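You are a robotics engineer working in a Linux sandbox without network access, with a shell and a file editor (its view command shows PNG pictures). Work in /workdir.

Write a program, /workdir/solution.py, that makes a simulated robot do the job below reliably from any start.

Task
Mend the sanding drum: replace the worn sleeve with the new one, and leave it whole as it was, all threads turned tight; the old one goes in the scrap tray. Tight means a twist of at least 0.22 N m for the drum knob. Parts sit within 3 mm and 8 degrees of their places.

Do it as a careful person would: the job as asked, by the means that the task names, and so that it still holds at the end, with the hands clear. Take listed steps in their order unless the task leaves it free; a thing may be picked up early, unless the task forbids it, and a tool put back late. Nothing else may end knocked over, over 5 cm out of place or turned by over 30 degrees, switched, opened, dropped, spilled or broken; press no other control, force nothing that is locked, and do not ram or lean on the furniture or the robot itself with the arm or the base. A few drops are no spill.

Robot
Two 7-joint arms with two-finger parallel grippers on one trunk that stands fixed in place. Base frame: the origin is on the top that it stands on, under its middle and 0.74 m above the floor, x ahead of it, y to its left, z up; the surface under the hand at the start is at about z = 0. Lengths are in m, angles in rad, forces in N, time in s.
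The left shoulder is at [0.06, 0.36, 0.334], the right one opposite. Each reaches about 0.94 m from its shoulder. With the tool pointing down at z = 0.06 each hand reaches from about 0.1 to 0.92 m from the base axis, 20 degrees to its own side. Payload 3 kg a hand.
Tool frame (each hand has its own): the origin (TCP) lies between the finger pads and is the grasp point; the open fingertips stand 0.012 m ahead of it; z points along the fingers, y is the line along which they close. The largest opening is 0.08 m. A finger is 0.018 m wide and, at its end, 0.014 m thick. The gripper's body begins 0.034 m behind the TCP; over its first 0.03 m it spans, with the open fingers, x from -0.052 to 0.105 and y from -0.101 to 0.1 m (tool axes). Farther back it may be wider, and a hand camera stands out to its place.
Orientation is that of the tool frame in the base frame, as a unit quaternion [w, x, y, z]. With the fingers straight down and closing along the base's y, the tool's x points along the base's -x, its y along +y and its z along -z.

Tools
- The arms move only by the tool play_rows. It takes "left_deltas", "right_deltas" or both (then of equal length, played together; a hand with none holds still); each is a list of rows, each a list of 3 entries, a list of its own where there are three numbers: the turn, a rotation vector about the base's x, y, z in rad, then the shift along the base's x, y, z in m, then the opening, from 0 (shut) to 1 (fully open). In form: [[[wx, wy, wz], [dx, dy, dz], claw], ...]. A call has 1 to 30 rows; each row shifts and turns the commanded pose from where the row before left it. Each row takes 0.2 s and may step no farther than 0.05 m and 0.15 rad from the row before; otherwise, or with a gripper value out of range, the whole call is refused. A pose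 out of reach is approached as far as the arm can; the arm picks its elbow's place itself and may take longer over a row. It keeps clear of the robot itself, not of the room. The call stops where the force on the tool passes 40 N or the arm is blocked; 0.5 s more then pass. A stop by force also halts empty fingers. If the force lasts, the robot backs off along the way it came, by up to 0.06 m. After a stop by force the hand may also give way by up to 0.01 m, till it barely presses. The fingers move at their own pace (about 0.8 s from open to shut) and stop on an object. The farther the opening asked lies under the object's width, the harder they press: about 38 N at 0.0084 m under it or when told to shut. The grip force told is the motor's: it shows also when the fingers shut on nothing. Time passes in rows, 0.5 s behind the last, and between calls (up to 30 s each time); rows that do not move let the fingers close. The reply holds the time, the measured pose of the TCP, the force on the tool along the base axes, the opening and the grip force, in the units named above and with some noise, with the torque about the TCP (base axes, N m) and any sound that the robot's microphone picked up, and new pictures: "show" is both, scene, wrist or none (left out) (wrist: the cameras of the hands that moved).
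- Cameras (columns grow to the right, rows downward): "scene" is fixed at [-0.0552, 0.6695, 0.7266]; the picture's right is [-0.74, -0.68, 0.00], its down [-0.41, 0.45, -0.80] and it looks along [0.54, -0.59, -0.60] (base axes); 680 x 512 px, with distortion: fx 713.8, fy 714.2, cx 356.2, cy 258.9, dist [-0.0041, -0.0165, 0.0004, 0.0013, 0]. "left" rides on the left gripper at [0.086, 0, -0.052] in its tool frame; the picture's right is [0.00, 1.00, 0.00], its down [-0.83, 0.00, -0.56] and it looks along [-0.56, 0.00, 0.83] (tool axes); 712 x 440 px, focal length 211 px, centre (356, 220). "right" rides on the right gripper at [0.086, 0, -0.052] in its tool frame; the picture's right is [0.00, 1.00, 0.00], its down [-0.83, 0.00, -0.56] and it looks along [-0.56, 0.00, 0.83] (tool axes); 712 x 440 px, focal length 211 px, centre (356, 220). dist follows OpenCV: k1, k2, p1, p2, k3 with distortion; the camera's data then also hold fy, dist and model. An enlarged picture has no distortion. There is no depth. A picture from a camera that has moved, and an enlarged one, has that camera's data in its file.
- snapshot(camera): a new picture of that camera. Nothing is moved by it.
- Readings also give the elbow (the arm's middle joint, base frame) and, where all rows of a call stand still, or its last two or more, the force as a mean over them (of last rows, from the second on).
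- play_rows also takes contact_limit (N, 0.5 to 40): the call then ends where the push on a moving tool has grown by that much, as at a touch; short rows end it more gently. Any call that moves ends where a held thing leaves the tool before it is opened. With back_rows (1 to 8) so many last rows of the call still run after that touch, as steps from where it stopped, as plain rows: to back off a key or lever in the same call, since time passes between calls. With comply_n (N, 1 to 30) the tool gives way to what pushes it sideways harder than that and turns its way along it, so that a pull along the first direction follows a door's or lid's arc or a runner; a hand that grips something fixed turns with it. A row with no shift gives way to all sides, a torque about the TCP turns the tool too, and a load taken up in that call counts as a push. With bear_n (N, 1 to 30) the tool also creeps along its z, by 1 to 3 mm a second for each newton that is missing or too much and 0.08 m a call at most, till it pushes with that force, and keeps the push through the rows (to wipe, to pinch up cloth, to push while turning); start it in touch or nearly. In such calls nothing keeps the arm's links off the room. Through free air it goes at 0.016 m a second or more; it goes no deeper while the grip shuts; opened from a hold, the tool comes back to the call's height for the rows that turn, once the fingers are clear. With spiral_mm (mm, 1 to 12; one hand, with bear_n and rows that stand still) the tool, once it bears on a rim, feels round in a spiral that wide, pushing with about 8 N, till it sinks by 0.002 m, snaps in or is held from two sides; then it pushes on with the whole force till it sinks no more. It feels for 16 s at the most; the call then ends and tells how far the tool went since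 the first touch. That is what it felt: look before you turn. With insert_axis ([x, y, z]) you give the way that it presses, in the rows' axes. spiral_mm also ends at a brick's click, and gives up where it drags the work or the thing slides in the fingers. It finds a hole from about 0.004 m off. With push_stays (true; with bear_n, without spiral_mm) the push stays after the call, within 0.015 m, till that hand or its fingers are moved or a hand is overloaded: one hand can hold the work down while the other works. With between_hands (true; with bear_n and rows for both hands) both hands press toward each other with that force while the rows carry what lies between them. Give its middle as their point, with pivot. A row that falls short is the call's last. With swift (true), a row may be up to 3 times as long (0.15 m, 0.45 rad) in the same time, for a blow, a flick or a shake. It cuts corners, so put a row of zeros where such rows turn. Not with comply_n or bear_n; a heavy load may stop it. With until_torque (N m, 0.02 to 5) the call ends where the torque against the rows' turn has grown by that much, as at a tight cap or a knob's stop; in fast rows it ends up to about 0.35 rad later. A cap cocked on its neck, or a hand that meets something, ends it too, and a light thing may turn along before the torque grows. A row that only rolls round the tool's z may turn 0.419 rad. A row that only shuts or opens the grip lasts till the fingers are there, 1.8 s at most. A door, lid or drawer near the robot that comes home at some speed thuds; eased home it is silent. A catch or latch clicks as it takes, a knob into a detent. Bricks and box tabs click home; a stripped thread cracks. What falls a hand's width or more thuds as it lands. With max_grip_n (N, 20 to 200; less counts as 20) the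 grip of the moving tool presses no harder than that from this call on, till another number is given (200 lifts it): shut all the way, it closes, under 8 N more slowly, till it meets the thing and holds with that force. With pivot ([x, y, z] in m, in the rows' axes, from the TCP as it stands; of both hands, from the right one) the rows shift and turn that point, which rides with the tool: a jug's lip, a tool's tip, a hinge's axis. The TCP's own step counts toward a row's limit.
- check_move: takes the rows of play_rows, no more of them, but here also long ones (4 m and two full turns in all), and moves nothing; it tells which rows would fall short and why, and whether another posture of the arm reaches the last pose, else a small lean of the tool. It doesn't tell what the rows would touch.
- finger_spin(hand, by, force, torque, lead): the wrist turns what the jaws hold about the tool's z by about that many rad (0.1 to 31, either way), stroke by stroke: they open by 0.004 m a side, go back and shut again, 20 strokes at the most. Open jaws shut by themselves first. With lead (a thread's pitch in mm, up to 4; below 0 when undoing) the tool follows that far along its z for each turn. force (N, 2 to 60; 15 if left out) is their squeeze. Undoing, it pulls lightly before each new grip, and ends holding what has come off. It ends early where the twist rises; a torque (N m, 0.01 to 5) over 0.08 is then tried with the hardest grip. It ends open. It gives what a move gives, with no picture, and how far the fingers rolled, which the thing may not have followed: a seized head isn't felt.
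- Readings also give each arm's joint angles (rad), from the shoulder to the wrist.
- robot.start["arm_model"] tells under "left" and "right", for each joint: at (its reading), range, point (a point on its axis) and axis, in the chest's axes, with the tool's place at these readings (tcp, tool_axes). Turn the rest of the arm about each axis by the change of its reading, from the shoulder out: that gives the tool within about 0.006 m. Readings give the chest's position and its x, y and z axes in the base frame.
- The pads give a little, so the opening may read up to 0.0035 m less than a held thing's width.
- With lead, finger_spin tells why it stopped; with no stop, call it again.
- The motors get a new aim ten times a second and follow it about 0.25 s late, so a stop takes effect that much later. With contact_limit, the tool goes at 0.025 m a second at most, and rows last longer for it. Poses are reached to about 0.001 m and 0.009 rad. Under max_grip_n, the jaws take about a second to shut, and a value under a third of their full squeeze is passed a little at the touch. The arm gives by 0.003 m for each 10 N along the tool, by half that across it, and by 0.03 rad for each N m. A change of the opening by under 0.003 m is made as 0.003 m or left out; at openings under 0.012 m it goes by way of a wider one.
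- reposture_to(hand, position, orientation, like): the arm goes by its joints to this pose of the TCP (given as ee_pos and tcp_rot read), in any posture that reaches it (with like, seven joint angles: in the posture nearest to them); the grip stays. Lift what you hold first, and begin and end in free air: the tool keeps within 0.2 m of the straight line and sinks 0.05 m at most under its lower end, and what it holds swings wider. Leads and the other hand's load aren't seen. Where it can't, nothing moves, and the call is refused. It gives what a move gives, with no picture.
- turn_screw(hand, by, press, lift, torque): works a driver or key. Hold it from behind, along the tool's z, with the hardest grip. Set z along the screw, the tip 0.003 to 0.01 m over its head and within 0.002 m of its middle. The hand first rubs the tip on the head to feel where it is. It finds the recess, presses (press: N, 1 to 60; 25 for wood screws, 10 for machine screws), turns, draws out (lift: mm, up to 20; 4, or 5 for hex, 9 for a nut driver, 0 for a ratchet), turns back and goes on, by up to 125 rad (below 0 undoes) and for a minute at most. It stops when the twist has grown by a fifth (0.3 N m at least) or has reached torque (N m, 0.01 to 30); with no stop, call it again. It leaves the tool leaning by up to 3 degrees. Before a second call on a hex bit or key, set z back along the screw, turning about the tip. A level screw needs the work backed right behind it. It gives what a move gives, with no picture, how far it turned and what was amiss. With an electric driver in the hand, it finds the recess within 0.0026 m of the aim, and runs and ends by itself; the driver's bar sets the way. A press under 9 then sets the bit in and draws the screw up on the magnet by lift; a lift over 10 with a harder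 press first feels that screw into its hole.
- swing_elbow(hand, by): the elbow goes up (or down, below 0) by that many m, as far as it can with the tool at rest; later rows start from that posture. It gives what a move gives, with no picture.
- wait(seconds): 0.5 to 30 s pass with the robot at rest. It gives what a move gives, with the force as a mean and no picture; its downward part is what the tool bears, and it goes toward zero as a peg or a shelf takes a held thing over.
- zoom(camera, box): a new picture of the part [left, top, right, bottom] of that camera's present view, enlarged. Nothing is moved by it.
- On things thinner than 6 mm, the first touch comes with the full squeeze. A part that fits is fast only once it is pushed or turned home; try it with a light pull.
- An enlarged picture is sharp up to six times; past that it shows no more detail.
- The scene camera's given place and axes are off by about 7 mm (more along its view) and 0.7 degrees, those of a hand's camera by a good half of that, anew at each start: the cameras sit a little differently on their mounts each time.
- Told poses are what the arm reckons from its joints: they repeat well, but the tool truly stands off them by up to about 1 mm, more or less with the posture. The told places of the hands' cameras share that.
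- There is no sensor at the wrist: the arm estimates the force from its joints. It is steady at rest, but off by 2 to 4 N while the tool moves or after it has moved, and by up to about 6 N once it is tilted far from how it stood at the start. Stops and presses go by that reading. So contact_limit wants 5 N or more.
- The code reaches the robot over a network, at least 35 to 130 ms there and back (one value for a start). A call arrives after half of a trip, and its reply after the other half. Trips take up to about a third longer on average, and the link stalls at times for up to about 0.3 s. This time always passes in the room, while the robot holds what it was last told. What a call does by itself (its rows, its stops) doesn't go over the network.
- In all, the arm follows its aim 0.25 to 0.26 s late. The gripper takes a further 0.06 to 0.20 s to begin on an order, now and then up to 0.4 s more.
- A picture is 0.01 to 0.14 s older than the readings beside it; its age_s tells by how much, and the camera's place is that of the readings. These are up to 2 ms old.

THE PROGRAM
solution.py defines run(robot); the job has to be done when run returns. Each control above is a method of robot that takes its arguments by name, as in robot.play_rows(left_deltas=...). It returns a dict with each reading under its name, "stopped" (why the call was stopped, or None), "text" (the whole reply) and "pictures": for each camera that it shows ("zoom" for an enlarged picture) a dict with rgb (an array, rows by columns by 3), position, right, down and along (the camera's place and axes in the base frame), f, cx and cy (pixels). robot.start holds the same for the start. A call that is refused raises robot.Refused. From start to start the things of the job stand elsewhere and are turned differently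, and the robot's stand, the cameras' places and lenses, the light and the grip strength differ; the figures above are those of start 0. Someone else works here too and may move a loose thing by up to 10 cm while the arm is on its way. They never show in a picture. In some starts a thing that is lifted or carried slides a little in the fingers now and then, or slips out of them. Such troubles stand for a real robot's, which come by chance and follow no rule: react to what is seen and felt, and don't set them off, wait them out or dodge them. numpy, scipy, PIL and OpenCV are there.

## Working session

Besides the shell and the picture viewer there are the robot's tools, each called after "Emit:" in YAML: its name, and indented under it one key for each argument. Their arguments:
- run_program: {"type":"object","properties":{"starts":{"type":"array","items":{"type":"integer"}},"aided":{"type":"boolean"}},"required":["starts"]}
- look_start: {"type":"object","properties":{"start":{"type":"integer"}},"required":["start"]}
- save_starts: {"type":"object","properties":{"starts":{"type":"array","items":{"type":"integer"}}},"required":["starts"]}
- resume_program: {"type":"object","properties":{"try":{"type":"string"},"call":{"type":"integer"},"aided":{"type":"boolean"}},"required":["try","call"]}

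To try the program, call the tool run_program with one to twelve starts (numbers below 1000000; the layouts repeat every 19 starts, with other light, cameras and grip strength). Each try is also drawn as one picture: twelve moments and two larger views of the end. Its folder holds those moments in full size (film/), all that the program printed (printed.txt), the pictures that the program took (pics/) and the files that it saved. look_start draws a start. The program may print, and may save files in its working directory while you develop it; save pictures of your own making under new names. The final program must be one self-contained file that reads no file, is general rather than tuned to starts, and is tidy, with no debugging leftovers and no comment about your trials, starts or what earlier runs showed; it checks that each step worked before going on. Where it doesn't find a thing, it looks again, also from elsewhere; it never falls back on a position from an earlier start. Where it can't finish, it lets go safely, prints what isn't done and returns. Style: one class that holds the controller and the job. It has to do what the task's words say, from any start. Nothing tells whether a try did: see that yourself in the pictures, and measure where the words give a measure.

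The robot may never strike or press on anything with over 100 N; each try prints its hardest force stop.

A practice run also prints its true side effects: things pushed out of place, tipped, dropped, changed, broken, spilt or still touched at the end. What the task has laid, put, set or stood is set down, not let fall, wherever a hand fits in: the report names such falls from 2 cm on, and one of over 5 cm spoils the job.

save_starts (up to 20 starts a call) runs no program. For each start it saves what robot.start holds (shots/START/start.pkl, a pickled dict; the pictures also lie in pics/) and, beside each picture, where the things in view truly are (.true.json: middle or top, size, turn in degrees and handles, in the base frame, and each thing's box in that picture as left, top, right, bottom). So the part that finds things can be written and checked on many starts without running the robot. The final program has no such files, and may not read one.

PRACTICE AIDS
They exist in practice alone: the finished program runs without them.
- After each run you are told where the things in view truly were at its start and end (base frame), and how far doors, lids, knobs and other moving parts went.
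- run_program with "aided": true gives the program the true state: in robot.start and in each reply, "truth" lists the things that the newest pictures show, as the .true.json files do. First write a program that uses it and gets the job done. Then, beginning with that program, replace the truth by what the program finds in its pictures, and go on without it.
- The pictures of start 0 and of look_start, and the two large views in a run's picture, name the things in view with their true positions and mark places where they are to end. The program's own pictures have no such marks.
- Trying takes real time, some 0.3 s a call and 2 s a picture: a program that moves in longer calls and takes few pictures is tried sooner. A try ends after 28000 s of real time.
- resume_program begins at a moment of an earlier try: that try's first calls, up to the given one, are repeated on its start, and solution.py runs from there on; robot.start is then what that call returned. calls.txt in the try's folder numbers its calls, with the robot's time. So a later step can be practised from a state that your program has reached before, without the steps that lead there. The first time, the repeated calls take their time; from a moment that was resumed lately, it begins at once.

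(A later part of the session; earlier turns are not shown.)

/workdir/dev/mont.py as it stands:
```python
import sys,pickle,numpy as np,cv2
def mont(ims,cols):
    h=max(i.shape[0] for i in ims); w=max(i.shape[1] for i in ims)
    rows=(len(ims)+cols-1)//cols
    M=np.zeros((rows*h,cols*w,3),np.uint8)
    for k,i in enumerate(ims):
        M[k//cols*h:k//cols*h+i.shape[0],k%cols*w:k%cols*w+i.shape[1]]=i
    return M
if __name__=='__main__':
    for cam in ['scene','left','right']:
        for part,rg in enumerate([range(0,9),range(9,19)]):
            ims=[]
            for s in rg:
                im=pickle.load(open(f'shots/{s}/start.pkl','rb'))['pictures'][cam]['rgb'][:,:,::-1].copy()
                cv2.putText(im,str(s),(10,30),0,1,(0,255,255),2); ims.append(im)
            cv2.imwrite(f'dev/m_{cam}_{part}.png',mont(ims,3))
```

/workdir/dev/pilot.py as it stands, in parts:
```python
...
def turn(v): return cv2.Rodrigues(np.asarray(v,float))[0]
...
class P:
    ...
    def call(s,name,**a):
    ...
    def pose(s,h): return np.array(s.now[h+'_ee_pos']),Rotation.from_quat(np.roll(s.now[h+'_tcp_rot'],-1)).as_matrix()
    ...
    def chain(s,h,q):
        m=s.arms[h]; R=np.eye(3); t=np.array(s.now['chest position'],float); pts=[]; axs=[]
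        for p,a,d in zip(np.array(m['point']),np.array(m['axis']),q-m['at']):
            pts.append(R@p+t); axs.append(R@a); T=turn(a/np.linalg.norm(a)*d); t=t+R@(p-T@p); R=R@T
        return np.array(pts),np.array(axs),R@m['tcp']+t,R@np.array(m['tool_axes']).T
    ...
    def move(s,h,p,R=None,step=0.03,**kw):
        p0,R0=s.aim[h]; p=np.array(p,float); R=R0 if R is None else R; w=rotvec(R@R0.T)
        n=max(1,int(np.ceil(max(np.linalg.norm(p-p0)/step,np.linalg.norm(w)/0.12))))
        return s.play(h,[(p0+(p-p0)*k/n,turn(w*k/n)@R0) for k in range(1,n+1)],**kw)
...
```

View /workdir/runs/010_start3/film.png

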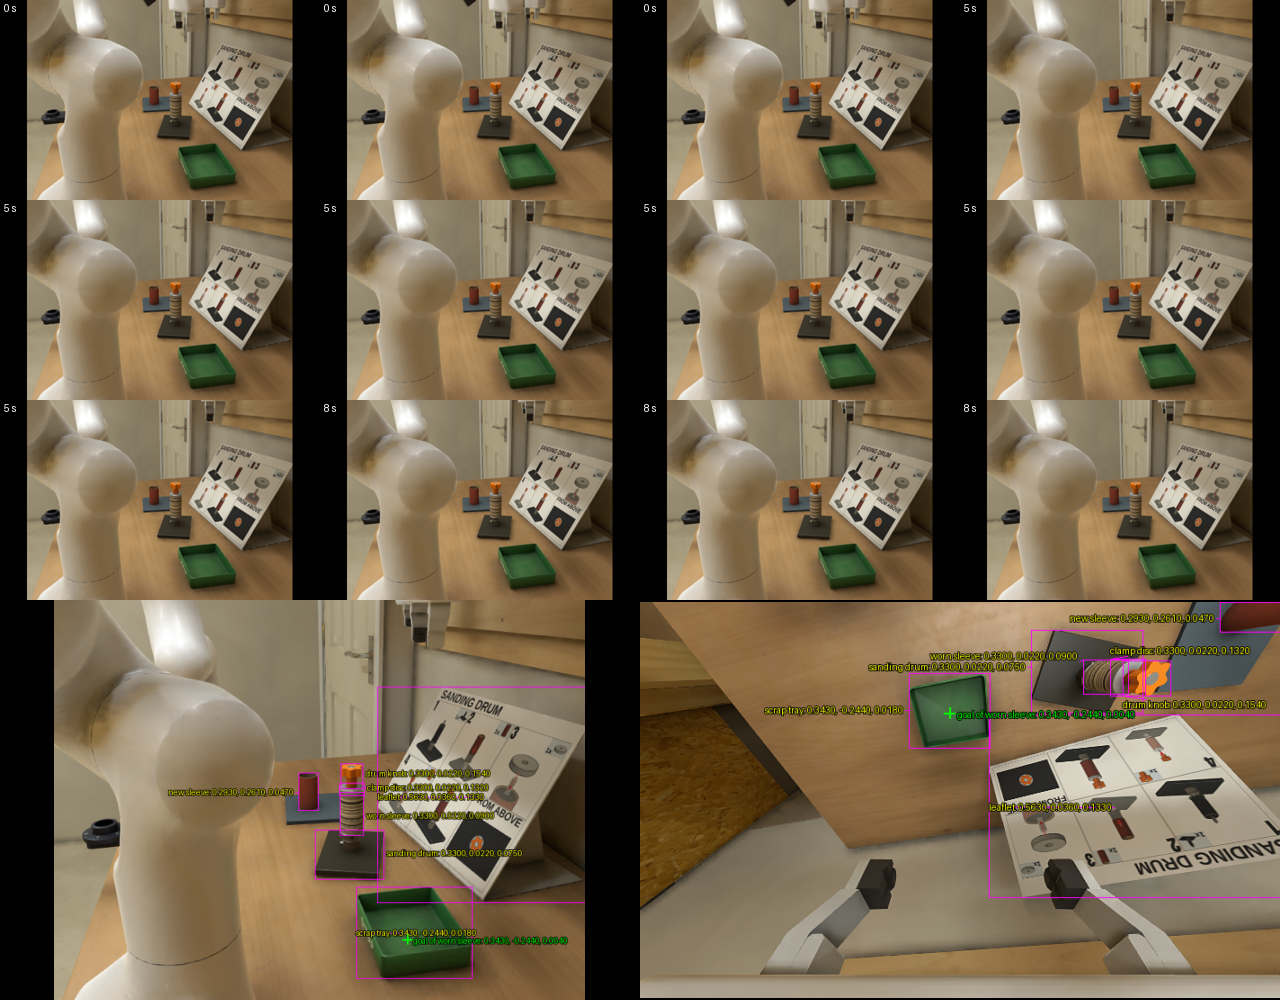

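```bash
cd /workdir && cat runs/010_start3/log.txt; cat runs/010_start3/printed.txt; python3 - <<'E'
import pickle,numpy as np
for s in range(19):
    d=pickle.load(open(f'shots/{s}/start.pkl','rb'))
    print(s,d['left_ee_pos'],d['right_ee_pos'],d['left_elbow'],d['right_elbow'],np.round(d['pictures']['scene']['position'],2))
d=pickle.load(open(f'shots/3/start.pkl','rb'))
print(d['arm_model']); print(d['text'])
E
```

```text
0.8 play_rows left [0.5754, 0.3293, 0.3932] w0.08 F[-0.8, -0.7, -0.2] q[0.101, -0.133, -0.04, 2.061, -0.007, 1.215, 0.066] []
1.6 play_rows right [0.3159, -0.1141, 0.3986] w0.08 F[1.9, 1.3, 0.1] q[0.634, -0.653, 0.108, 2.506, 0.068, 1.285, 0.7] []
3.5 play_rows right [0.3564, -0.2195, 0.4042] w0.08 F[1.6, 1.6, -0.2] q[0.475, -0.74, -0.026, 2.552, -0.017, 1.333, 0.667] ['the right wrist leant on something, up to 47 N', 'stops so far: 1', 'stopped in row 7 (right hand): the arm was blocked; the commanded pose is now the measured one']
4.5 reposture_to right [0.3568, -0.2217, 0.4045] w0.08 F[2.1, 1.8, -1.6] q[0.473, -0.742, -0.028, 2.553, -0.024, 1.333, 0.66] ['the right wrist leant on something, up to 30 N', 'stops so far: 2', 'stopped (right hand): the arm was blocked (hand on something outside); the commanded pose is now the measured one']
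like [-1.134 -0.732  0.     2.507  0.     1.366 -0.3  ]
5.3 play_rows left [0.5759, 0.3296, 0.4006] w0.08 F[-1.6, -1.0, -0.6] q[0.101, -0.134, -0.04, 2.046, -0.007, 1.232, 0.066] ['stops so far: 2']
6.2 play_rows left [0.5618, 0.3231, 0.4005] w0.08 F[-0.6, -2.1, -1.9] q[0.106, -0.173, -0.031, 2.086, -0.003, 1.236, 0.084] ['the left forearm leant on something, up to 35 N', 'stops so far: 3', 'stopped in row 2 (left hand): the arm was blocked; the commanded pose is now the measured one']
7.2 reposture_to left [0.5599, 0.3231, 0.4] w0.08 F[-0.7, -0.6, -1.5] q[0.106, -0.175, -0.031, 2.089, -0.003, 1.237, 0.093] ['the left forearm leant on something, up to 17 N', 'stops so far: 4', 'stopped (left hand): the arm was blocked; the commanded pose is now the measured one']
like [ 0.891 -0.721  0.     2.5   -0.     1.362  0.891]
8.2 play_rows left [0.555, 0.3218, 0.3974] w0.08 F[-1.1, -0.6, -0.2] q[0.11, -0.194, -0.033, 2.117, 0.002, 1.222, 0.052] ['the left forearm leant on something, up to 26 N', 'hardest press of base, trunk or arm so far: 31 N', 'stops so far: 5', 'stopped in row 2 (left hand): the arm was blocked; the commanded pose is now the measured one']
Traceback (most recent call last):
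  File "solution.py", line 160, in run
    try: s.job()
         ~~~~~^^
  File "solution.py", line 132, in job
    R=down(y0+dy); s.travel(h,k-R@off,y0+dy,0.2,False); s.look(h,'cal',k,0.035)
                                                        ~~~~~~^^^^^^^^^^^^^^^^^
  File "solution.py", line 85, in look
    r=s.call('zoom',camera=h,box=[int(max(0,u-k)),int(max(0,v-k)),int(min(712,u+k)),int(min(440,v+k))]); pic=r['pictures']['zoom']
  File "solution.py", line 16, in call
    r=getattr(s.robot,name)(**a); s.note(r)
Refused: -3 is not a number from 0 to 712
0 [0.4623, 0.3878, 0.3351] [0.3357, -0.0133, 0.4227] [-0.001, 0.355, 0.655] [0.019, -0.3729, 0.6581] [-0.06  0.67  0.73]
1 [0.3216, 0.0963, 0.4282] [0.2992, -0.1528, 0.4273] [-0.039, 0.414, 0.6408] [-0.0859, -0.4412, 0.6151] [-0.16  0.91  0.81]
2 [0.3144, 0.1182, 0.398] [0.3145, -0.118, 0.3453] [-0.052, 0.427, 0.6329] [-0.0439, -0.4239, 0.6371] [ 0.08 -0.65  0.77]
3 [0.5756, 0.3298, 0.3735] [0.3157, -0.1141, 0.379] [0.1039, 0.359, 0.658] [-0.045, -0.427, 0.636] [ 0.1  -0.82  0.45]
4 [0.4138, 0.4494, 0.3911] [0.3352, -0.0201, 0.3627] [-0.0521, 0.342, 0.6401] [0.0219, -0.3719, 0.658] [ 0.12 -0.56  0.78]
5 [0.3417, 0.2277, 0.3856] [0.3342, -0.0354, 0.3664] [-0.11, 0.391, 0.6109] [0.0119, -0.3802, 0.6561] [0.02 0.74 0.64]
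6 [0.3935, 0.1168, 0.3784] [0.4143, -0.2537, 0.3324] [0.042, 0.4359, 0.6511] [-0.0579, -0.264, 0.623] [-0.   -0.73  0.76]
7 [0.3013, 0.1485, 0.3263] [0.3852, -0.1418, 0.3023] [-0.0703, 0.438, 0.6231] [-0.0029, -0.3751, 0.654] [-0.1  -0.01  0.88]
8 [0.3725, 0.1727, 0.421] [0.3842, -0.1445, 0.3464] [-0.04, 0.4182, 0.6391] [-0.0211, -0.38, 0.65] [ 0.03 -0.64  0.67]
9 [0.3793, 0.157, 0.411] [0.3906, -0.1266, 0.3424] [-0.0151, 0.4311, 0.6442] [-0.0049, -0.374, 0.654] [-0.01 -1.    0.84]
10 [0.3086, 0.1324, 0.3637] [0.3183, -0.1084, 0.3824] [-0.0579, 0.436, 0.6291] [-0.046, -0.418, 0.6378] [ 0.1  -0.84  0.42]
11 [0.3291, 0.0705, 0.3667] [0.4344, -0.3534, 0.3279] [-0.01, 0.4001, 0.6509] [-0.0301, -0.3611, 0.648] [-0.04 -0.66  0.77]
12 [0.3546, 0.2068, 0.3843] [0.3169, -0.1118, 0.3995] [-0.0861, 0.3958, 0.6241] [-0.0521, -0.419, 0.635] [-0.1   0.    0.88]
13 [0.2981, 0.1545, 0.4032] [0.3118, -0.125, 0.3664] [-0.085, 0.4451, 0.614] [-0.0538, -0.4299, 0.6319] [-0.01 -0.68  0.64]
14 [0.3831, 0.1469, 0.353] [0.56, -0.3184, 0.4009] [-0.03, 0.3731, 0.6481] [0.0848, -0.3689, 0.66] [-0.1  -0.98  0.84]
15 [0.314, 0.1215, 0.3641] [0.3111, -0.1261, 0.4042] [-0.0621, 0.4131, 0.6319] [-0.058, -0.4329, 0.6289] [ 0.05 -0.69  0.64]
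16 [0.4246, 0.3693, 0.4257] [0.3357, -0.0054, 0.3862] [-0.0561, 0.367, 0.6389] [0.028, -0.3669, 0.659] [ 0.09 -0.75  0.55]
17 [0.2998, 0.1512, 0.3797] [0.323, -0.0921, 0.3485] [-0.0831, 0.4401, 0.6169] [-0.024, -0.4088, 0.646] [0.12 0.7  0.54]
18 [0.3508, 0.2129, 0.4015] [0.401, -0.089, 0.3856] [-0.0921, 0.4, 0.6208] [0.055, -0.4141, 0.6561] [0.03 0.62 0.7 ]
{'left': {'at': [0.10193, -0.1206, -0.04102, 2.09981, -0.00611, 1.16483, 0.06545], 'range': [[-2.86234, 2.86234], [-1.72788, 1.72788], [-2.86234, 2.86234], [0.10472, 3.03687], [-2.86234, 2.86234], [-0.57596, 3.12414], [-3.64774, 2.07694]], 'point': [[0.06, 0.36, 0.0], [0.06, 0.36, 0.0], [0.0222, 0.3639, 0.3137], [0.104, 0.3589, 0.3237], [0.4884, 0.335, 0.2468], [0.4884, 0.335, 0.2468], [0.5759, 0.3295, 0.1396]], 'axis': [[0.0, 0.0, -1.0], [0.1017, 0.9948, 0.0], [0.1196, -0.0122, -0.9927], [0.0611, 0.9981, -0.0049], [-0.9159, 0.058, 0.3973], [0.0635, 0.998, 0.0006], [0.0025, -0.0008, 1.0]], 'slides': [False, False, False, False, False, False, False], 'tcp': [0.5757, 0.3296, 0.0396], 'tool_axes': [[-1.0, -0.0018, 0.0025], [-0.0018, 1.0, 0.0008], [-0.0025, 0.0008, -1.0]]}, 'right': {'at': [0.636, -0.64507, 0.10996, 2.55202, 0.06999, 1.2322, 0.70023], 'range': [[-2.86234, 2.86234], [-1.72788, 1.72788], [-2.86234, 2.86234], [0.10472, 3.03687], [-2.86234, 2.86234], [-0.57596, 3.12414], [-3.64774, 2.07694]], 'point': [[0.06, -0.36, 0.0], [0.06, -0.36, 0.0], [-0.0928, -0.4729, 0.2525], [-0.0455, -0.4266, 0.3018], [0.2485, -0.171, 0.252], [0.2485, -0.171, 0.252], [0.3158, -0.1143, 0.145]], 'axis': [[0.0, 0.0, 1.0], [-0.594, 0.8045, 0.0], [-0.4837, -0.3571, 0.7991], [-0.661, 0.7475, -0.066], [0.721, 0.6083, -0.332], [-0.6448, 0.7643, -0.0001], [0.0002, 0.0001, -1.0]], 'slides': [False, False, False, False, False, False, False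], 'tcp': [0.3158, -0.1143, 0.045], 'tool_axes': [[-1.0, -0.0005, -0.0002], [-0.0005, 1.0, 0.0001], [0.0002, 0.0001, -1.0]]}}
t: 0.0
left_ee_pos: [0.5756, 0.3298, 0.3735]
left_tcp_rot: [-0.001, -0.001, 1.0, 0.0]
left_force: [0.0, 0.0, 0.0]
left_wrist_torque: [0.0, 0.0, 0.0]
left_grip_width: 0.08
left_gripper_force: 0.1
left_joint angles: [0.101, -0.12, -0.04, 2.1, -0.005, 1.164, 0.065]
left_elbow: [0.1039, 0.359, 0.658]
right_ee_pos: [0.3157, -0.1141, 0.379]
right_tcp_rot: [0.0, -0.001, 1.0, 0.0]
right_force: [0.0, 0.0, 0.0]
right_wrist_torque: [0.0, 0.0, 0.0]
right_grip_width: 0.08
right_gripper_force: 0.1
right_joint angles: [0.635, -0.646, 0.11, 2.552, 0.07, 1.232, 0.7]
right_elbow: [-0.045, -0.427, 0.636]
chest position: [-0.0001, -0.0001, 0.334]
chest axes: [[1.0, 0.0004, 0.0], [-0.0004, 1.0, 0.0], [0.0, 0.0, 1.0]]
```

```bash
cd /workdir && cat > dev/e8.py <<'E'
def run(robot):
    s=P(robot)
    def sv(h,n):
        r=s.call('snapshot',camera=h); cv2.imwrite(n+'.png',r['pictures'][h]['rgb'][:,:,::-1]); pickle.dump(r['pictures'][h],open(n+'.pkl','wb'))
    def rp(h,p,R):
        try:
            r=s.call('reposture_to',hand=h,position=list(p),orientation=np.roll(Rotation.from_matrix(R).as_quat(),1).tolist()); s.aim[h]=s.pose(h)
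        except robot.Refused as e: print('ref',e)
    h='right'
    s.move(h,[0.35,-0.25,0.26]); s.move(h,[0.4,-0.55,0.2])
    rp(h,[0.45,-0.45,0.2],turn(X*1.45)@turn(Z*np.pi/2)@DOWN); sv(h,'u0')
    rp(h,[0.45,-0.5,0.25],turn(X*2.0)@turn(Z*np.pi/2)@DOWN); sv(h,'u1')
E
cat dev/pilot.py dev/e8.py > solution.py
```

```text
(no output)
```

Emit:
run_program:
  starts: [3,0,14]
  aided: true

```text
start 3: the program ran to its end; ended at 11 s after 6 calls; force stops 0; side effects: none; picture: runs/012_start3/film.png
truly, at the start (base frame, m): sanding drum middle [0.33, 0.022, 0.075], turned -111.0 degrees; new sleeve middle [0.293, 0.261, 0.047], turned -169.0 degrees; clamp disc middle [0.33, 0.022, 0.132], turned -111.0 degrees; drum knob middle [0.33, 0.022, 0.154], turned -111.0 degrees; worn sleeve middle [0.33, 0.022, 0.09], turned -111.0 degrees; scrap tray top [0.343, -0.244, 0.004], turned 88.0 degrees; scrap tray middle [0.343, -0.244, 0.018], turned -92.0 degrees; leaflet middle [0.563, 0.036, 0.133], turned -84.0 degrees
truly, at the end (base frame, m): sanding drum middle [0.33, 0.022, 0.075], turned -111.0 degrees; new sleeve middle [0.293, 0.261, 0.047], turned -169.0 degrees; clamp disc middle [0.33, 0.022, 0.132], turned -111.0 degrees; drum knob middle [0.33, 0.022, 0.154], turned -111.0 degrees; worn sleeve middle [0.33, 0.022, 0.09], turned -111.0 degrees; scrap tray top [0.343, -0.244, 0.004], turned 88.0 degrees; scrap tray middle [0.343, -0.244, 0.018], turned -92.0 degrees; leaflet middle [0.563, 0.036, 0.133], turned -84.0 degrees

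start 0: the program ran to its end; ended at 11 s after 6 calls; force stops 0; side effects: none; picture: runs/012_start0/film.png
truly, at the start (base frame, m): sanding drum middle [0.337, 0.106, 0.075], turned -105.0 degrees; new sleeve middle [0.43, 0.374, 0.047], turned -113.0 degrees; clamp disc middle [0.337, 0.106, 0.132], turned -105.0 degrees; drum knob middle [0.337, 0.106, 0.154], turned -105.0 degrees; worn sleeve middle [0.337, 0.106, 0.09], turned -105.0 degrees; scrap tray top [0.329, -0.14, 0.004], turned 90.0 degrees; spares board middle [0.343, 0.373, 0.012], turned -116.0 degrees; leaflet middle [0.571, -0.002, 0.133], turned -98.0 degrees; scrap tray middle [0.329, -0.14, 0.018], turned -90.0 degrees
truly, at the end (base frame, m): sanding drum middle [0.337, 0.106, 0.075], turned -105.0 degrees; new sleeve middle [0.43, 0.374, 0.047], turned -113.0 degrees; clamp disc middle [0.337, 0.106, 0.132], turned -105.0 degrees; drum knob middle [0.337, 0.106, 0.154], turned -105.0 degrees; worn sleeve middle [0.337, 0.106, 0.09], turned -105.0 degrees; scrap tray top [0.329, -0.14, 0.004], turned 90.0 degrees; spares board middle [0.343, 0.373, 0.012], turned -116.0 degrees; scrap tray middle [0.329, -0.14, 0.018], turned -90.0 degrees

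start 14: the program ran to its end; ended at 11 s after 6 calls; force stops 0; side effects: none; picture: runs/012_start14/film.png
truly, at the start (base frame, m): sanding drum middle [0.328, -0.018, 0.075], turned -74.0 degrees; new sleeve middle [0.331, 0.235, 0.047], turned -171.0 degrees; clamp disc middle [0.328, -0.018, 0.132], turned -74.0 degrees; drum knob middle [0.328, -0.018, 0.154], turned -74.0 degrees; worn sleeve middle [0.328, -0.018, 0.09], turned -74.0 degrees; scrap tray top [0.341, -0.225, 0.004], turned 68.0 degrees; leaflet middle [0.608, 0.035, 0.133], turned -87.0 degrees; spares board middle [0.343, 0.28, 0.012], turned -86.0 degrees
truly, at the end (base frame, m): sanding drum middle [0.328, -0.018, 0.075], turned -74.0 degrees; new sleeve middle [0.331, 0.235, 0.047], turned -171.0 degrees; clamp disc middle [0.328, -0.018, 0.132], turned -74.0 degrees; drum knob middle [0.328, -0.018, 0.154], turned -74.0 degrees; worn sleeve middle [0.328, -0.018, 0.09], turned -74.0 degrees; scrap tray top [0.341, -0.225, 0.004], turned 68.0 degrees; leaflet middle [0.608, 0.035, 0.133], turned -87.0 degrees; spares board middle [0.343, 0.28, 0.012], turned -86.0 degrees; scrap tray middle [0.341, -0.225, 0.018], turned -112.0 degrees
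```

```bash
cd /workdir && cat runs/012_start3/log.txt runs/012_start3/printed.txt; python3 - <<'E'
import cv2,sys
sys.path.insert(0,'dev')
from mont import mont
ims=[cv2.imread(f'runs/012_start{s}/u{k}.png') for s in (3,0,14) for k in (0,1)]
cv2.imwrite('dev/t.png',mont(ims,2))
E
```

```text
2.0 play_rows right [0.35, -0.25, 0.2597] w0.08 F[1.4, 0.8, -0.9] q[0.457, -0.682, -0.105, 2.896, -0.079, 0.929, 0.422] []
4.8 play_rows right [0.3999, -0.5507, 0.1995] w0.08 F[2.3, 2.5, 1.4] q[0.131, -0.311, -0.684, 2.724, -0.305, 0.686, -0.291] []
8.9 reposture_to right [0.4497, -0.4497, 0.1999] w0.08 F[-0.5, 4.6, 1.6] q[-0.688, 0.375, 0.012, 2.246, 0.908, 1.772, -2.73] []
10.5 reposture_to right [0.45, -0.5001, 0.2501] w0.08 F[-0.1, 4.3, 2.2] q[-0.848, 0.635, 0.052, 2.03, 1.012, 2.279, -2.681] []
```

View /workdir/dev/t.png

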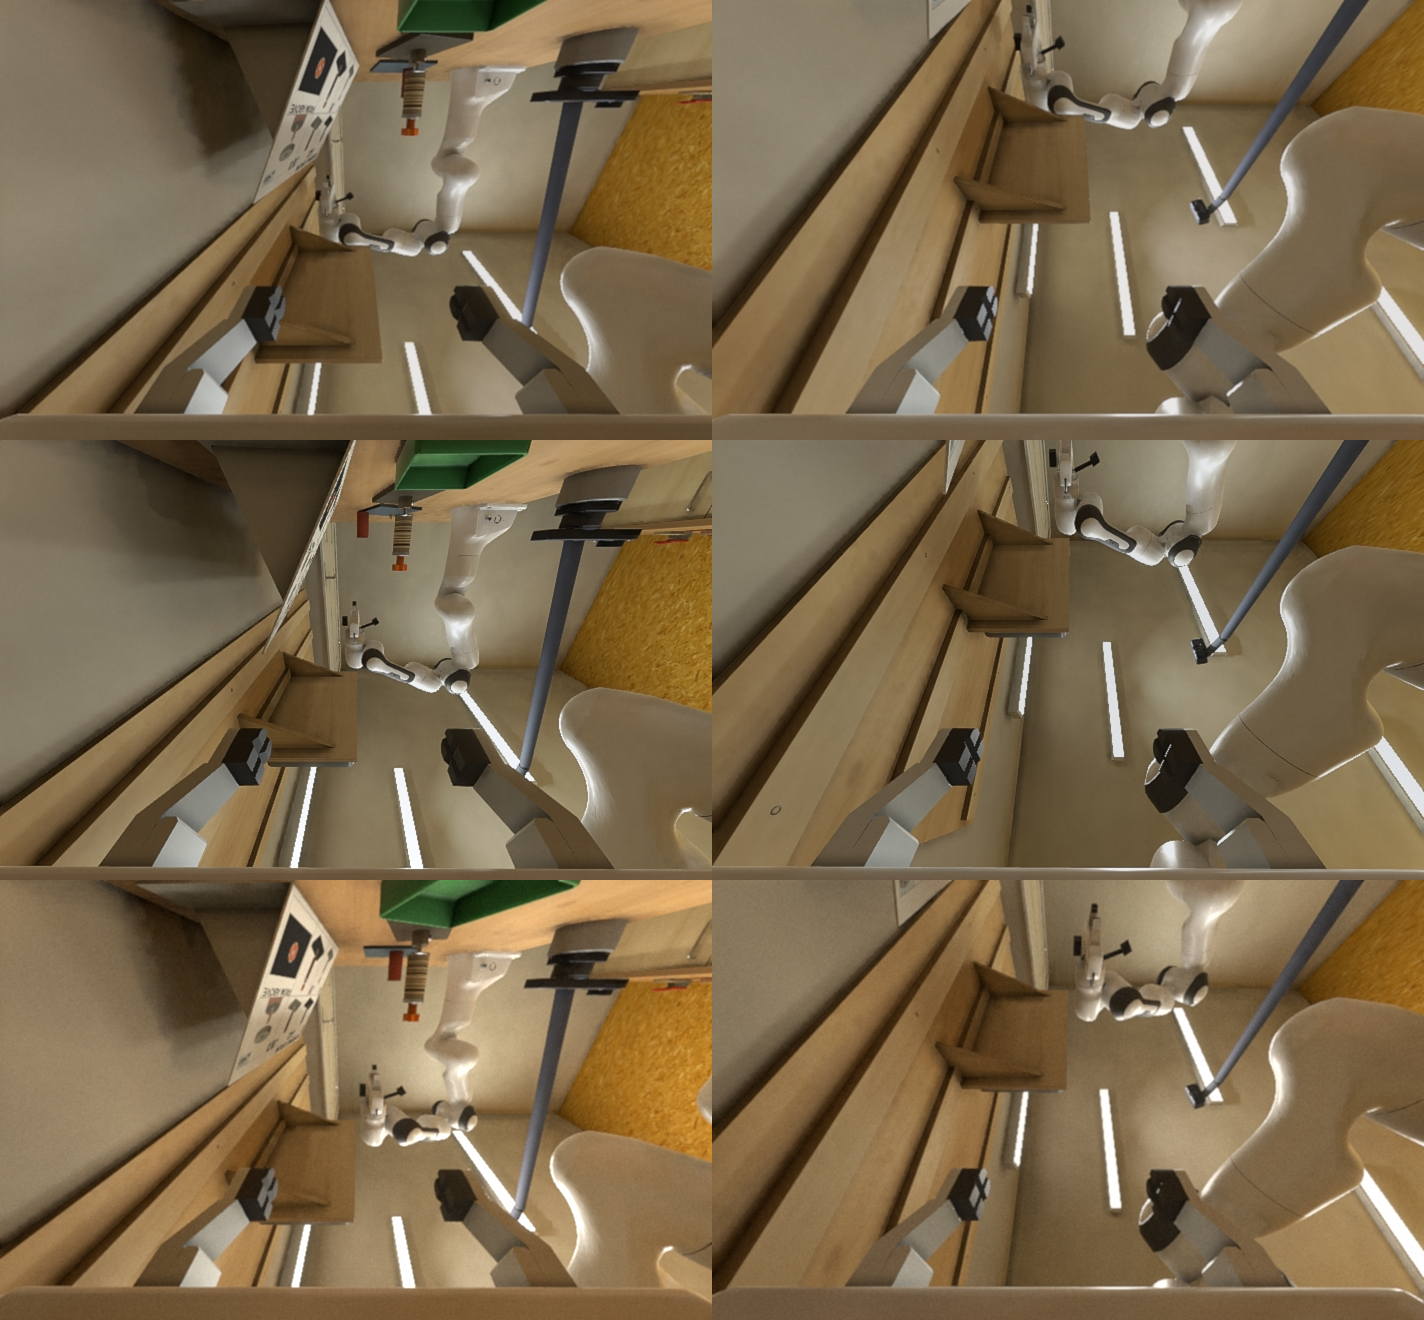

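```bash
cd /workdir && python3 - <<'E'
import pickle,numpy as np
def ray(c,u,v):
    d=np.array(c['along'])+np.array(c['right'])*(u-c['cx'])/c['f']+np.array(c['down'])*(v-c['cy'])/c['f']; return np.array(c['position']),d/np.linalg.norm(d)
def tri(rs):
    A=sum(np.eye(3)-np.outer(d,d) for o,d in rs); b=sum((np.eye(3)-np.outer(d,d))@o for o,d in rs); return np.linalg.solve(A,b)
pts={3:[((381,362),(377,222)),((371,249),(374,120)),((291,227),(277,88))],0:[((356,762-440),(357,632-440)),((356,670-440),(357,540-440)),((283,654-440),(267,512-440))],14:[((354,1218-880),(354,1089-880)),((354,1124-880),(355,995-880)),((280,1101-880),(264,962-880))]}
for s,L in pts.items():
    c=[pickle.load(open(f'runs/012_start{s}/u{k}.pkl','rb')) for k in (0,1)]
    print(s,c[0]['position'],c[1]['position'])
    for a,b in L:
        rs=[ray(c[0],*a),ray(c[1],*b)]; print('  ',tri(rs).round(3),[ (o+d*(0.68-o[2])/d[2]).round(3) for o,d in rs])
E
python3 - <<'E'
import json,glob
for s in range(19):
    T={}
    for f in glob.glob(f'/workdir/shots/{s}/pics/*.true.json'):
        for t in json.load(open(f))['things']:
            if 'centre' in t: T[t['name']]=t
    print(s,' | '.join(f"{n[:6]} {T[n]['centre'][0]:.3f},{T[n]['centre'][1]:.3f} {T[n]['yaw']:.0f}"+(' LIES' if T[n]['tilt']>20 else '') for n in ['sanding drum','new sleeve','scrap tray','spares board','leaflet'] if n in T))
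E
```

```text
3 [ 0.4497 -0.5131  0.1196] [ 0.4504 -0.5124  0.1484]
   [ 0.403 -0.276  0.548] [array([ 0.388, -0.203,  0.68 ]), array([ 0.388, -0.198,  0.68 ])]
   [0.386 0.205 0.623] [array([0.382, 0.288, 0.68 ]), array([0.376, 0.29 , 0.68 ])]
   [0.661 0.084 0.45 ] [array([0.806, 0.499, 0.68 ]), array([0.823, 0.536, 0.68 ])]
0 [ 0.4494 -0.5134  0.1198] [ 0.4484 -0.5125  0.1489]
   [ 0.448 -0.201  0.533] [array([ 0.45, -0.09,  0.68]), array([ 0.446, -0.082,  0.68 ])]
   [0.447 0.823 0.887] [array([0.45 , 0.464, 0.68 ]), array([0.445, 0.448, 0.68 ])]
   [0.718 0.194 0.456] [array([0.901, 0.664, 0.68 ]), array([0.91 , 0.709, 0.68 ])]
14 [ 0.4499 -0.5127  0.1202] [ 0.4498 -0.5121  0.1489]
   [0.459 0.155 1.127] [array([ 0.456, -0.141,  0.68 ]), array([ 0.454, -0.15 ,  0.68 ])]
   [0.454 0.214 0.606] [array([0.458, 0.326, 0.68 ]), array([0.451, 0.329, 0.68 ])]
   [0.735 0.196 0.488] [array([0.886, 0.566, 0.68 ]), array([0.895, 0.598, 0.68 ])]
0 sandin 0.337,0.106 -105 | new sl 0.430,0.374 -113 | scrap  0.329,-0.140 -90 | spares 0.343,0.373 -116 | leafle 0.571,-0.002 -98
1 sandin 0.311,-0.015 -76 | new sl 0.333,0.236 69 | scrap  0.299,-0.303 -107 | leafle 0.541,0.077 -99
2 sandin 0.261,-0.011 -113 | new sl 0.427,0.171 -87 LIES | scrap  0.319,-0.254 -83 | spares 0.276,0.224 -83 | leafle 0.551,-0.088 -88
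3 sandin 0.330,0.022 -111 | new sl 0.293,0.261 -169 | scrap  0.343,-0.244 -92 | leafle 0.563,0.036 -84
4 sandin 0.274,0.143 -139 | new sl 0.366,0.205 34 LIES | scrap  0.353,-0.139 -112 | spares 0.332,0.362 -80 | leafle 0.575,0.018 -86
5 sandin 0.388,0.079 -102 | new sl 0.387,0.348 150 | scrap  0.324,-0.197 -111 | spares 0.314,0.315 -76 | leafle 0.600,0.061 -89
6 sandin 0.273,-0.043 -135 | new sl 0.483,0.250 98 LIES | scrap  0.354,-0.359 -96 | spares 0.344,0.208 -82 | leafle 0.600,-0.196 -87
7 sandin 0.274,0.002 -114 | new sl 0.314,0.285 -149 | scrap  0.266,-0.315 -95 | spares 0.253,0.264 -92 | leafle 0.535,-0.031 -90
8 sandin 0.336,-0.021 -111 | new sl 0.399,0.265 -118 | scrap  0.340,-0.226 -74 | spares 0.413,0.269 -107 | leafle 0.651,0.067 -92
9 sandin 0.245,0.001 -104 | new sl 0.393,0.222 -7 | scrap  0.326,-0.218 -103 | spares 0.338,0.231 -88 | leafle 0.572,-0.003 -85
10 sandin 0.319,0.012 -85 | new sl 0.345,0.246 28 | scrap  0.305,-0.278 -104 | spares 0.312,0.232 -103 | leafle 0.574,0.097 -84
11 sandin 0.369,-0.077 -58 | new sl 0.366,0.094 -157 LIES | scrap  0.296,-0.313 -102 | spares 0.301,0.242 -111 | leafle 0.600,-0.007 -90
12 sandin 0.235,0.035 -73 | new sl 0.341,0.090 -127 LIES | scrap  0.333,-0.227 -77 | spares 0.299,0.284 -96 | leafle 0.535,0.068 -92
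13 sandin 0.301,0.018 -25 | new sl 0.349,0.240 -120 | scrap  0.309,-0.229 -126 | spares 0.339,0.286 -98 | leafle 0.568,0.064 -84
14 sandin 0.328,-0.018 -74 | new sl 0.331,0.235 -171 | spares 0.343,0.280 -86 | leafle 0.608,0.035 -87
15 sandin 0.330,0.008 -121 | new sl 0.319,0.213 20 | scrap  0.331,-0.220 -104 | spares 0.312,0.268 -91 | leafle 0.580,0.082 -88
16 sandin 0.247,0.098 -116 | new sl 0.334,0.298 -174 | scrap  0.373,-0.211 -99 | spares 0.327,0.310 -85 | leafle 0.593,0.181 -76
17 sandin 0.359,0.028 -55 | new sl 0.315,0.217 -171 | scrap  0.350,-0.241 -68 | spares 0.299,0.268 -77 | leafle 0.605,0.048 -89
18 sandin 0.423,0.055 -65 | new sl 0.359,0.174 -176 LIES | scrap  0.369,-0.168 -77 | spares 0.350,0.319 -88 | leafle 0.636,0.119 -94
```

```bash
cd /workdir && cat > dev/e8.py <<'E'
def run(robot):
    s=P(robot)
    def sv(h,n):
        r=s.call('snapshot',camera=h); cv2.imwrite(n+'.png',r['pictures'][h]['rgb'][:,:,::-1]); pickle.dump(r['pictures'][h],open(n+'.pkl','wb'))
    def rp(h,p,R):
        try:
            r=s.call('reposture_to',hand=h,position=list(p),orientation=np.roll(Rotation.from_matrix(R).as_quat(),1).tolist()); s.aim[h]=s.pose(h)
        except robot.Refused as e: print('ref',e)
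    for h in SIDE:
        g=SIDE[h]; p=s.aim[h][0]
        s.move(h,[p[0],p[1],0.25]); s.move(h,[0.4,g*0.55,0.22])
    for h in SIDE:
        g=SIDE[h]
        rp(h,[0.45,g*0.48,0.22],turn(X*-g*1.7)@turn(Z*-g*np.pi/2)@DOWN); sv(h,'u'+h)
E
cat dev/pilot.py dev/e8.py > solution.py
```

```text
(no output)
```

Emit:
run_program:
  starts: [3,7,8]
  aided: true

```text
start 3: the program ran to its end; ended at 18 s after 8 calls; force stops 0; side effects: none; picture: runs/013_start3/film.png
truly, at the start (base frame, m): sanding drum middle [0.33, 0.022, 0.075], turned -111.0 degrees; new sleeve middle [0.293, 0.261, 0.047], turned -169.0 degrees; clamp disc middle [0.33, 0.022, 0.132], turned -111.0 degrees; drum knob middle [0.33, 0.022, 0.154], turned -111.0 degrees; worn sleeve middle [0.33, 0.022, 0.09], turned -111.0 degrees; scrap tray top [0.343, -0.244, 0.004], turned 88.0 degrees; scrap tray middle [0.343, -0.244, 0.018], turned -92.0 degrees; leaflet middle [0.563, 0.036, 0.133], turned -84.0 degrees
truly, at the end (base frame, m): sanding drum middle [0.33, 0.022, 0.075], turned -111.0 degrees; new sleeve middle [0.293, 0.261, 0.047], turned -169.0 degrees; clamp disc middle [0.33, 0.022, 0.132], turned -111.0 degrees; drum knob middle [0.33, 0.022, 0.154], turned -111.0 degrees; worn sleeve middle [0.33, 0.022, 0.09], turned -111.0 degrees; scrap tray top [0.343, -0.244, 0.004], turned 88.0 degrees; spares board middle [0.321, 0.263, 0.012], turned -97.0 degrees; scrap tray middle [0.343, -0.244, 0.018], turned -92.0 degrees

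start 7: the program ran to its end; ended at 18 s after 8 calls; force stops 0; side effects: none; picture: runs/013_start7/film.png
truly, at the start (base frame, m): sanding drum middle [0.274, 0.002, 0.075], turned -114.0 degrees; new sleeve middle [0.314, 0.285, 0.047], turned -149.0 degrees; clamp disc middle [0.274, 0.002, 0.132], turned -114.0 degrees; drum knob middle [0.274, 0.002, 0.154], turned -114.0 degrees; worn sleeve middle [0.274, 0.002, 0.09], turned -114.0 degrees; scrap tray top [0.266, -0.315, 0.004], turned 85.0 degrees; leaflet middle [0.535, -0.031, 0.133], turned -90.0 degrees; spares board middle [0.253, 0.264, 0.012], turned -92.0 degrees; scrap tray middle [0.266, -0.315, 0.018], turned -95.0 degrees
truly, at the end (base frame, m): sanding drum middle [0.274, 0.002, 0.075], turned -114.0 degrees; new sleeve middle [0.314, 0.285, 0.047], turned -149.0 degrees; clamp disc middle [0.274, 0.002, 0.132], turned -114.0 degrees; drum knob middle [0.274, 0.002, 0.154], turned -114.0 degrees; worn sleeve middle [0.274, 0.002, 0.09], turned -114.0 degrees; scrap tray top [0.266, -0.315, 0.004], turned 85.0 degrees; scrap tray middle [0.266, -0.315, 0.018], turned -95.0 degrees; spares board middle [0.253, 0.264, 0.012], turned -92.0 degrees

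start 8: the program ran to its end; ended at 19 s after 8 calls; force stops 0; side effects: none; picture: runs/013_start8/film.png
truly, at the start (base frame, m): sanding drum middle [0.336, -0.021, 0.075], turned -111.0 degrees; new sleeve middle [0.399, 0.265, 0.047], turned -118.0 degrees; clamp disc middle [0.336, -0.021, 0.132], turned -111.0 degrees; drum knob middle [0.336, -0.021, 0.154], turned -111.0 degrees; worn sleeve middle [0.336, -0.021, 0.09], turned -111.0 degrees; scrap tray top [0.34, -0.226, 0.004], turned 106.0 degrees; scrap tray middle [0.34, -0.226, 0.018], turned -74.0 degrees; leaflet middle [0.651, 0.067, 0.133], turned -92.0 degrees; spares board middle [0.413, 0.269, 0.012], turned -107.0 degrees
truly, at the end (base frame, m): sanding drum middle [0.336, -0.021, 0.075], turned -111.0 degrees; new sleeve middle [0.399, 0.265, 0.047], turned -118.0 degrees; clamp disc middle [0.336, -0.021, 0.132], turned -111.0 degrees; drum knob middle [0.336, -0.021, 0.154], turned -111.0 degrees; worn sleeve middle [0.336, -0.021, 0.09], turned -111.0 degrees; scrap tray top [0.34, -0.226, 0.004], turned 106.0 degrees; scrap tray middle [0.34, -0.226, 0.018], turned -74.0 degrees
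```

```bash
cd /workdir && cat runs/013_start3/log.txt runs/013_start3/printed.txt; python3 - <<'E'
import cv2,sys
sys.path.insert(0,'dev')
from mont import mont
ims=[cv2.imread(f'runs/013_start{s}/u{k}.png') for s in (3,7,8) for k in ('left','right')]
cv2.imwrite('dev/t.png',mont(ims,2))
E
```

```text
1.6 play_rows left [0.5758, 0.3293, 0.2499] w0.08 F[-1.0, -1.3, -0.2] q[0.099, 0.012, -0.04, 2.279, 0.0, 0.852, 0.061] []
4.2 play_rows left [0.3997, 0.5498, 0.2198] w0.08 F[-0.6, -1.0, -1.3] q[-0.183, -0.316, -0.344, 2.716, -0.155, 0.733, -0.394] []
5.8 play_rows right [0.3155, -0.1139, 0.2494] w0.08 F[0.6, 1.8, 0.6] q[0.628, -0.487, 0.148, 2.786, 0.093, 0.841, 0.696] []
9.4 play_rows right [0.3996, -0.5511, 0.22] w0.08 F[1.8, 0.8, 0.8] q[0.099, -0.365, -0.646, 2.707, -0.314, 0.757, -0.283] []
13.4 reposture_to left [0.4499, 0.4799, 0.22] w0.08 F[-5.0, -3.5, 2.0] q[-0.604, 0.527, -0.161, 2.101, 0.97, 2.091, -2.768] []
17.6 reposture_to right [0.45, -0.4797, 0.2203] w0.08 F[0.1, 3.3, 1.2] q[-0.585, 0.527, -0.18, 2.101, 0.972, 2.094, -2.775] []
```

View /workdir/dev/t.png

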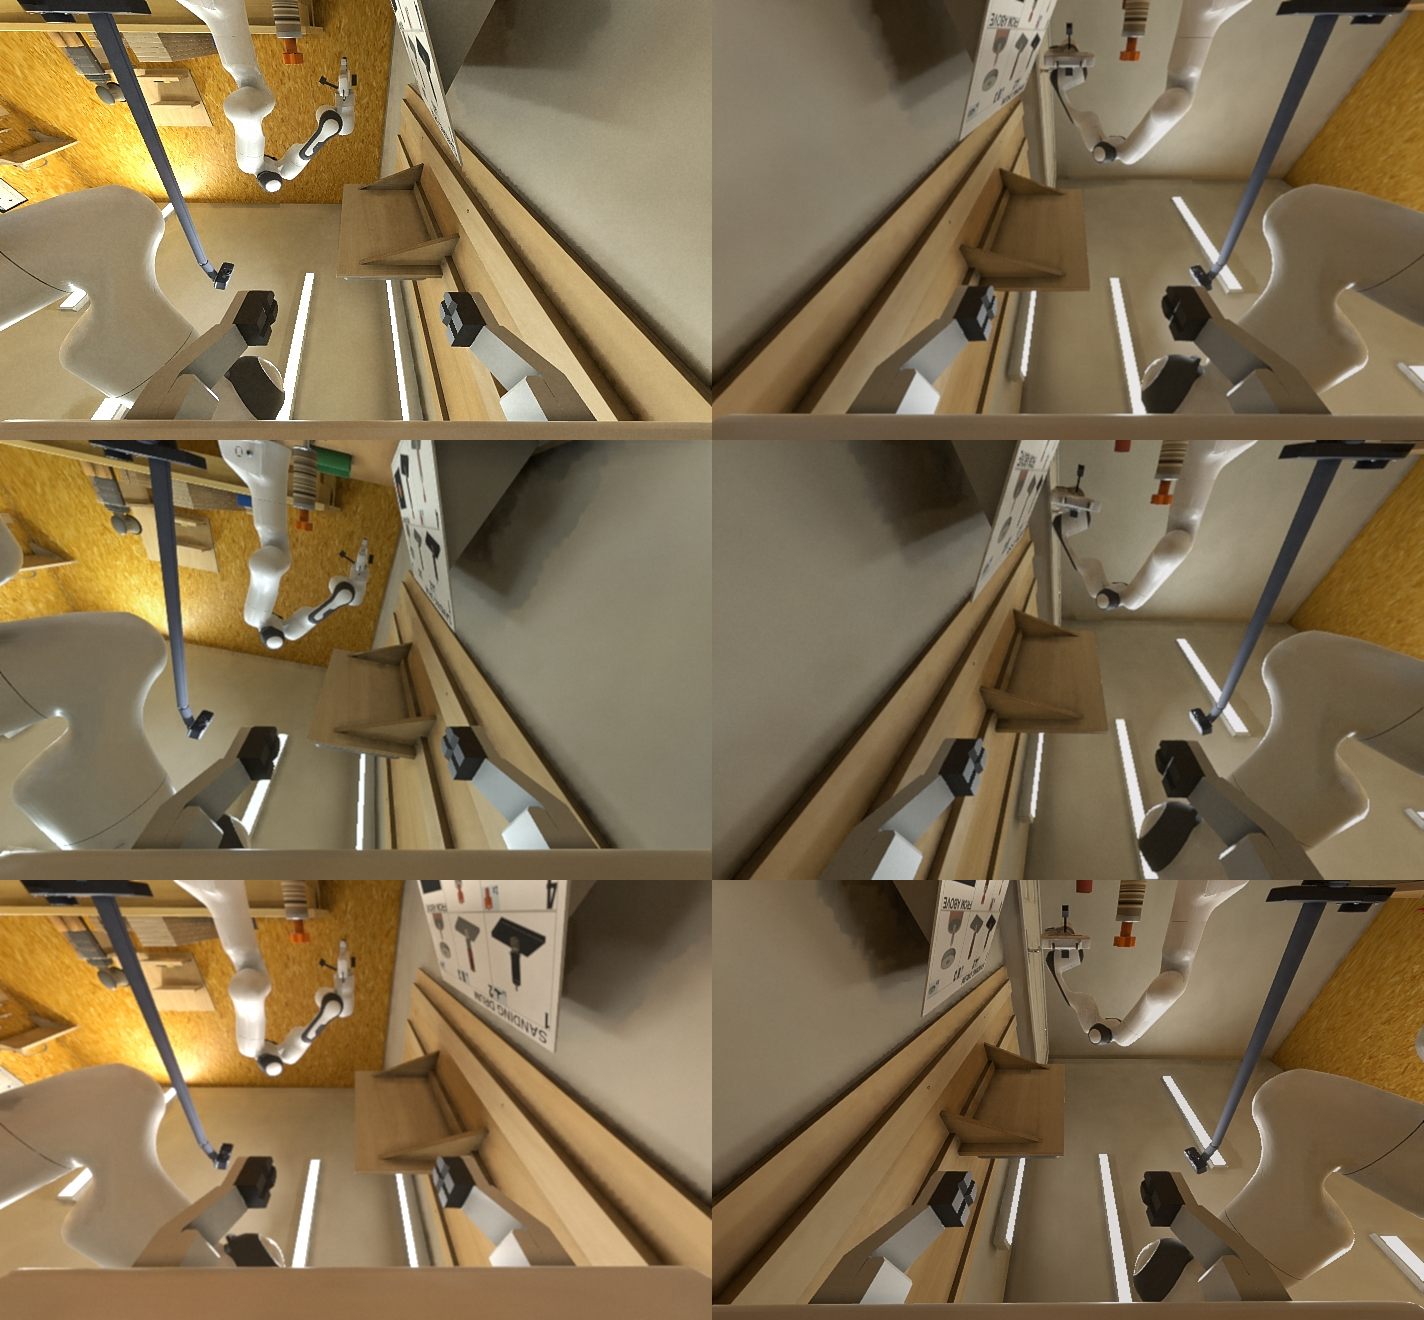

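```bash
cd /workdir && cat runs/013_start7/log.txt; python3 - <<'E'
import pickle,numpy as np
def ray(c,u,v):
    d=np.array(c['along'])+np.array(c['right'])*(u-c['cx'])/c['f']+np.array(c['down'])*(v-c['cy'])/c['f']; return np.array(c['position']),d/np.linalg.norm(d)
def tri(rs):
    A=sum(np.eye(3)-np.outer(d,d) for o,d in rs); b=sum((np.eye(3)-np.outer(d,d))@o for o,d in rs); return np.linalg.solve(A,b)
pts={3:[((336,276),(371,189)),((344,184),(377,290)),((458,235),(289,168)),((423,164),(249,246))],
7:[((309,742-440),(383,629-440)),((331,651-440),(394,733-440)),((437,720-440),(303,609-440)),((412,644-440),(268,685-440))],
8:[((356,1171-880),(352,1064-880)),((355,1071-880),(352,1155-880)),((487,1128-880),(274,1043-880)),((438,1050-880),(229,1112-880))]}
for s,L in pts.items():
    c=[pickle.load(open(f'runs/013_start{s}/u{k}.pkl','rb')) for k in ('left','right')]
    for a,b in L:
        rs=[ray(c[0],*a),ray(c[1],*b)]; print(s,'  ',tri(rs).round(3))
E
```

```text
1.2 play_rows left [0.3012, 0.1486, 0.25] w0.0799 F[-0.4, -1.7, 0.4] q[0.597, -0.621, 0.134, 2.882, 0.103, 0.876, 0.644] ['head pan, tilt: [-0.119, 1.136]']
4.6 play_rows left [0.401, 0.5502, 0.2206] w0.0799 F[-0.2, -0.9, 0.1] q[0.065, -0.356, -0.606, 2.707, -0.288, 0.75, -0.295] ['head pan, tilt: [-0.119, 1.136]']
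5.6 play_rows right [0.3853, -0.1421, 0.2501] w0.0799 F[0.9, -0.2, -0.2] q[0.428, -0.363, 0.168, 2.679, 0.08, 0.822, 0.529] ['head pan, tilt: [-0.119, 1.136]']
9.0 play_rows right [0.4004, -0.5513, 0.2201] w0.0799 F[0.0, 0.9, -0.7] q[-0.058, -0.33, -0.478, 2.71, -0.22, 0.74, -0.353] ['head pan, tilt: [-0.119, 1.136]']
13.6 reposture_to left [0.4263, 0.4668, 0.2136] w0.0799 F[2.3, -4.4, -6.5] q[-0.559, 0.438, -0.187, 2.185, 0.878, 1.99, -2.63] ['the left forearm leant on something, up to 53 N', 'head pan, tilt: [-0.119, 1.136]', 'stops so far: 1', 'stopped (left hand): the arm was blocked (forearm on something outside); the commanded pose is now the measured one']
17.7 reposture_to right [0.4498, -0.4798, 0.2204] w0.0799 F[1.0, -0.4, -2.4] q[-0.602, 0.525, -0.164, 2.105, 0.974, 2.089, -2.768] ['head pan, tilt: [-0.119, 1.136]', 'stops so far: 1']
3    [0.392 0.205 0.603]
3    [ 0.398 -0.244  0.605]
3    [0.69  0.169 0.489]
3    [ 0.696 -0.198  0.492]
7    [0.351 0.206 0.604]
7    [ 0.349 -0.242  0.62 ]
7    [0.647 0.172 0.494]
7    [ 0.652 -0.196  0.493]
8    [0.457 0.246 0.603]
8    [ 0.452 -0.2    0.606]
8    [0.749 0.204 0.489]
8    [ 0.747 -0.162  0.488]
```

```bash
cd /workdir && python3 - <<'E'
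import pickle,numpy as np,cv2
exec(open('dev/pilot.py').read().split('def run')[0])
class R: start=pickle.load(open('shots/7/start.pkl','rb'))
import os; os.chdir('/tmp')
s=P(R)
pts,axs,p,Rr=s.chain('left',np.array([-0.559, 0.438, -0.187, 2.185, 0.878, 1.99, -2.63]))
print(pts.round(3),axs.round(2),p)
im=cv2.imread('/workdir/runs/013_start7/uright.png'); cv2.imwrite('/workdir/dev/t.png',cv2.resize(im[0:220,250:470],None,fx=4,fy=4,interpolation=cv2.INTER_CUBIC))
E
```

```text
[[0.06  0.36  0.334]
 [0.06  0.36  0.334]
 [0.174 0.431 0.62 ]
 [0.228 0.483 0.586]
 [0.409 0.676 0.296]
 [0.409 0.676 0.296]
 [0.432 0.567 0.213]] [[ 0.    0.   -1.  ]
 [-0.53  0.85  0.  ]
 [-0.36 -0.22 -0.91]
 [-0.66  0.74  0.08]
 [-0.33 -0.38  0.86]
 [-0.94  0.05 -0.33]
 [ 0.06  1.   -0.  ]] [0.42642887 0.46707132 0.21366626]
```

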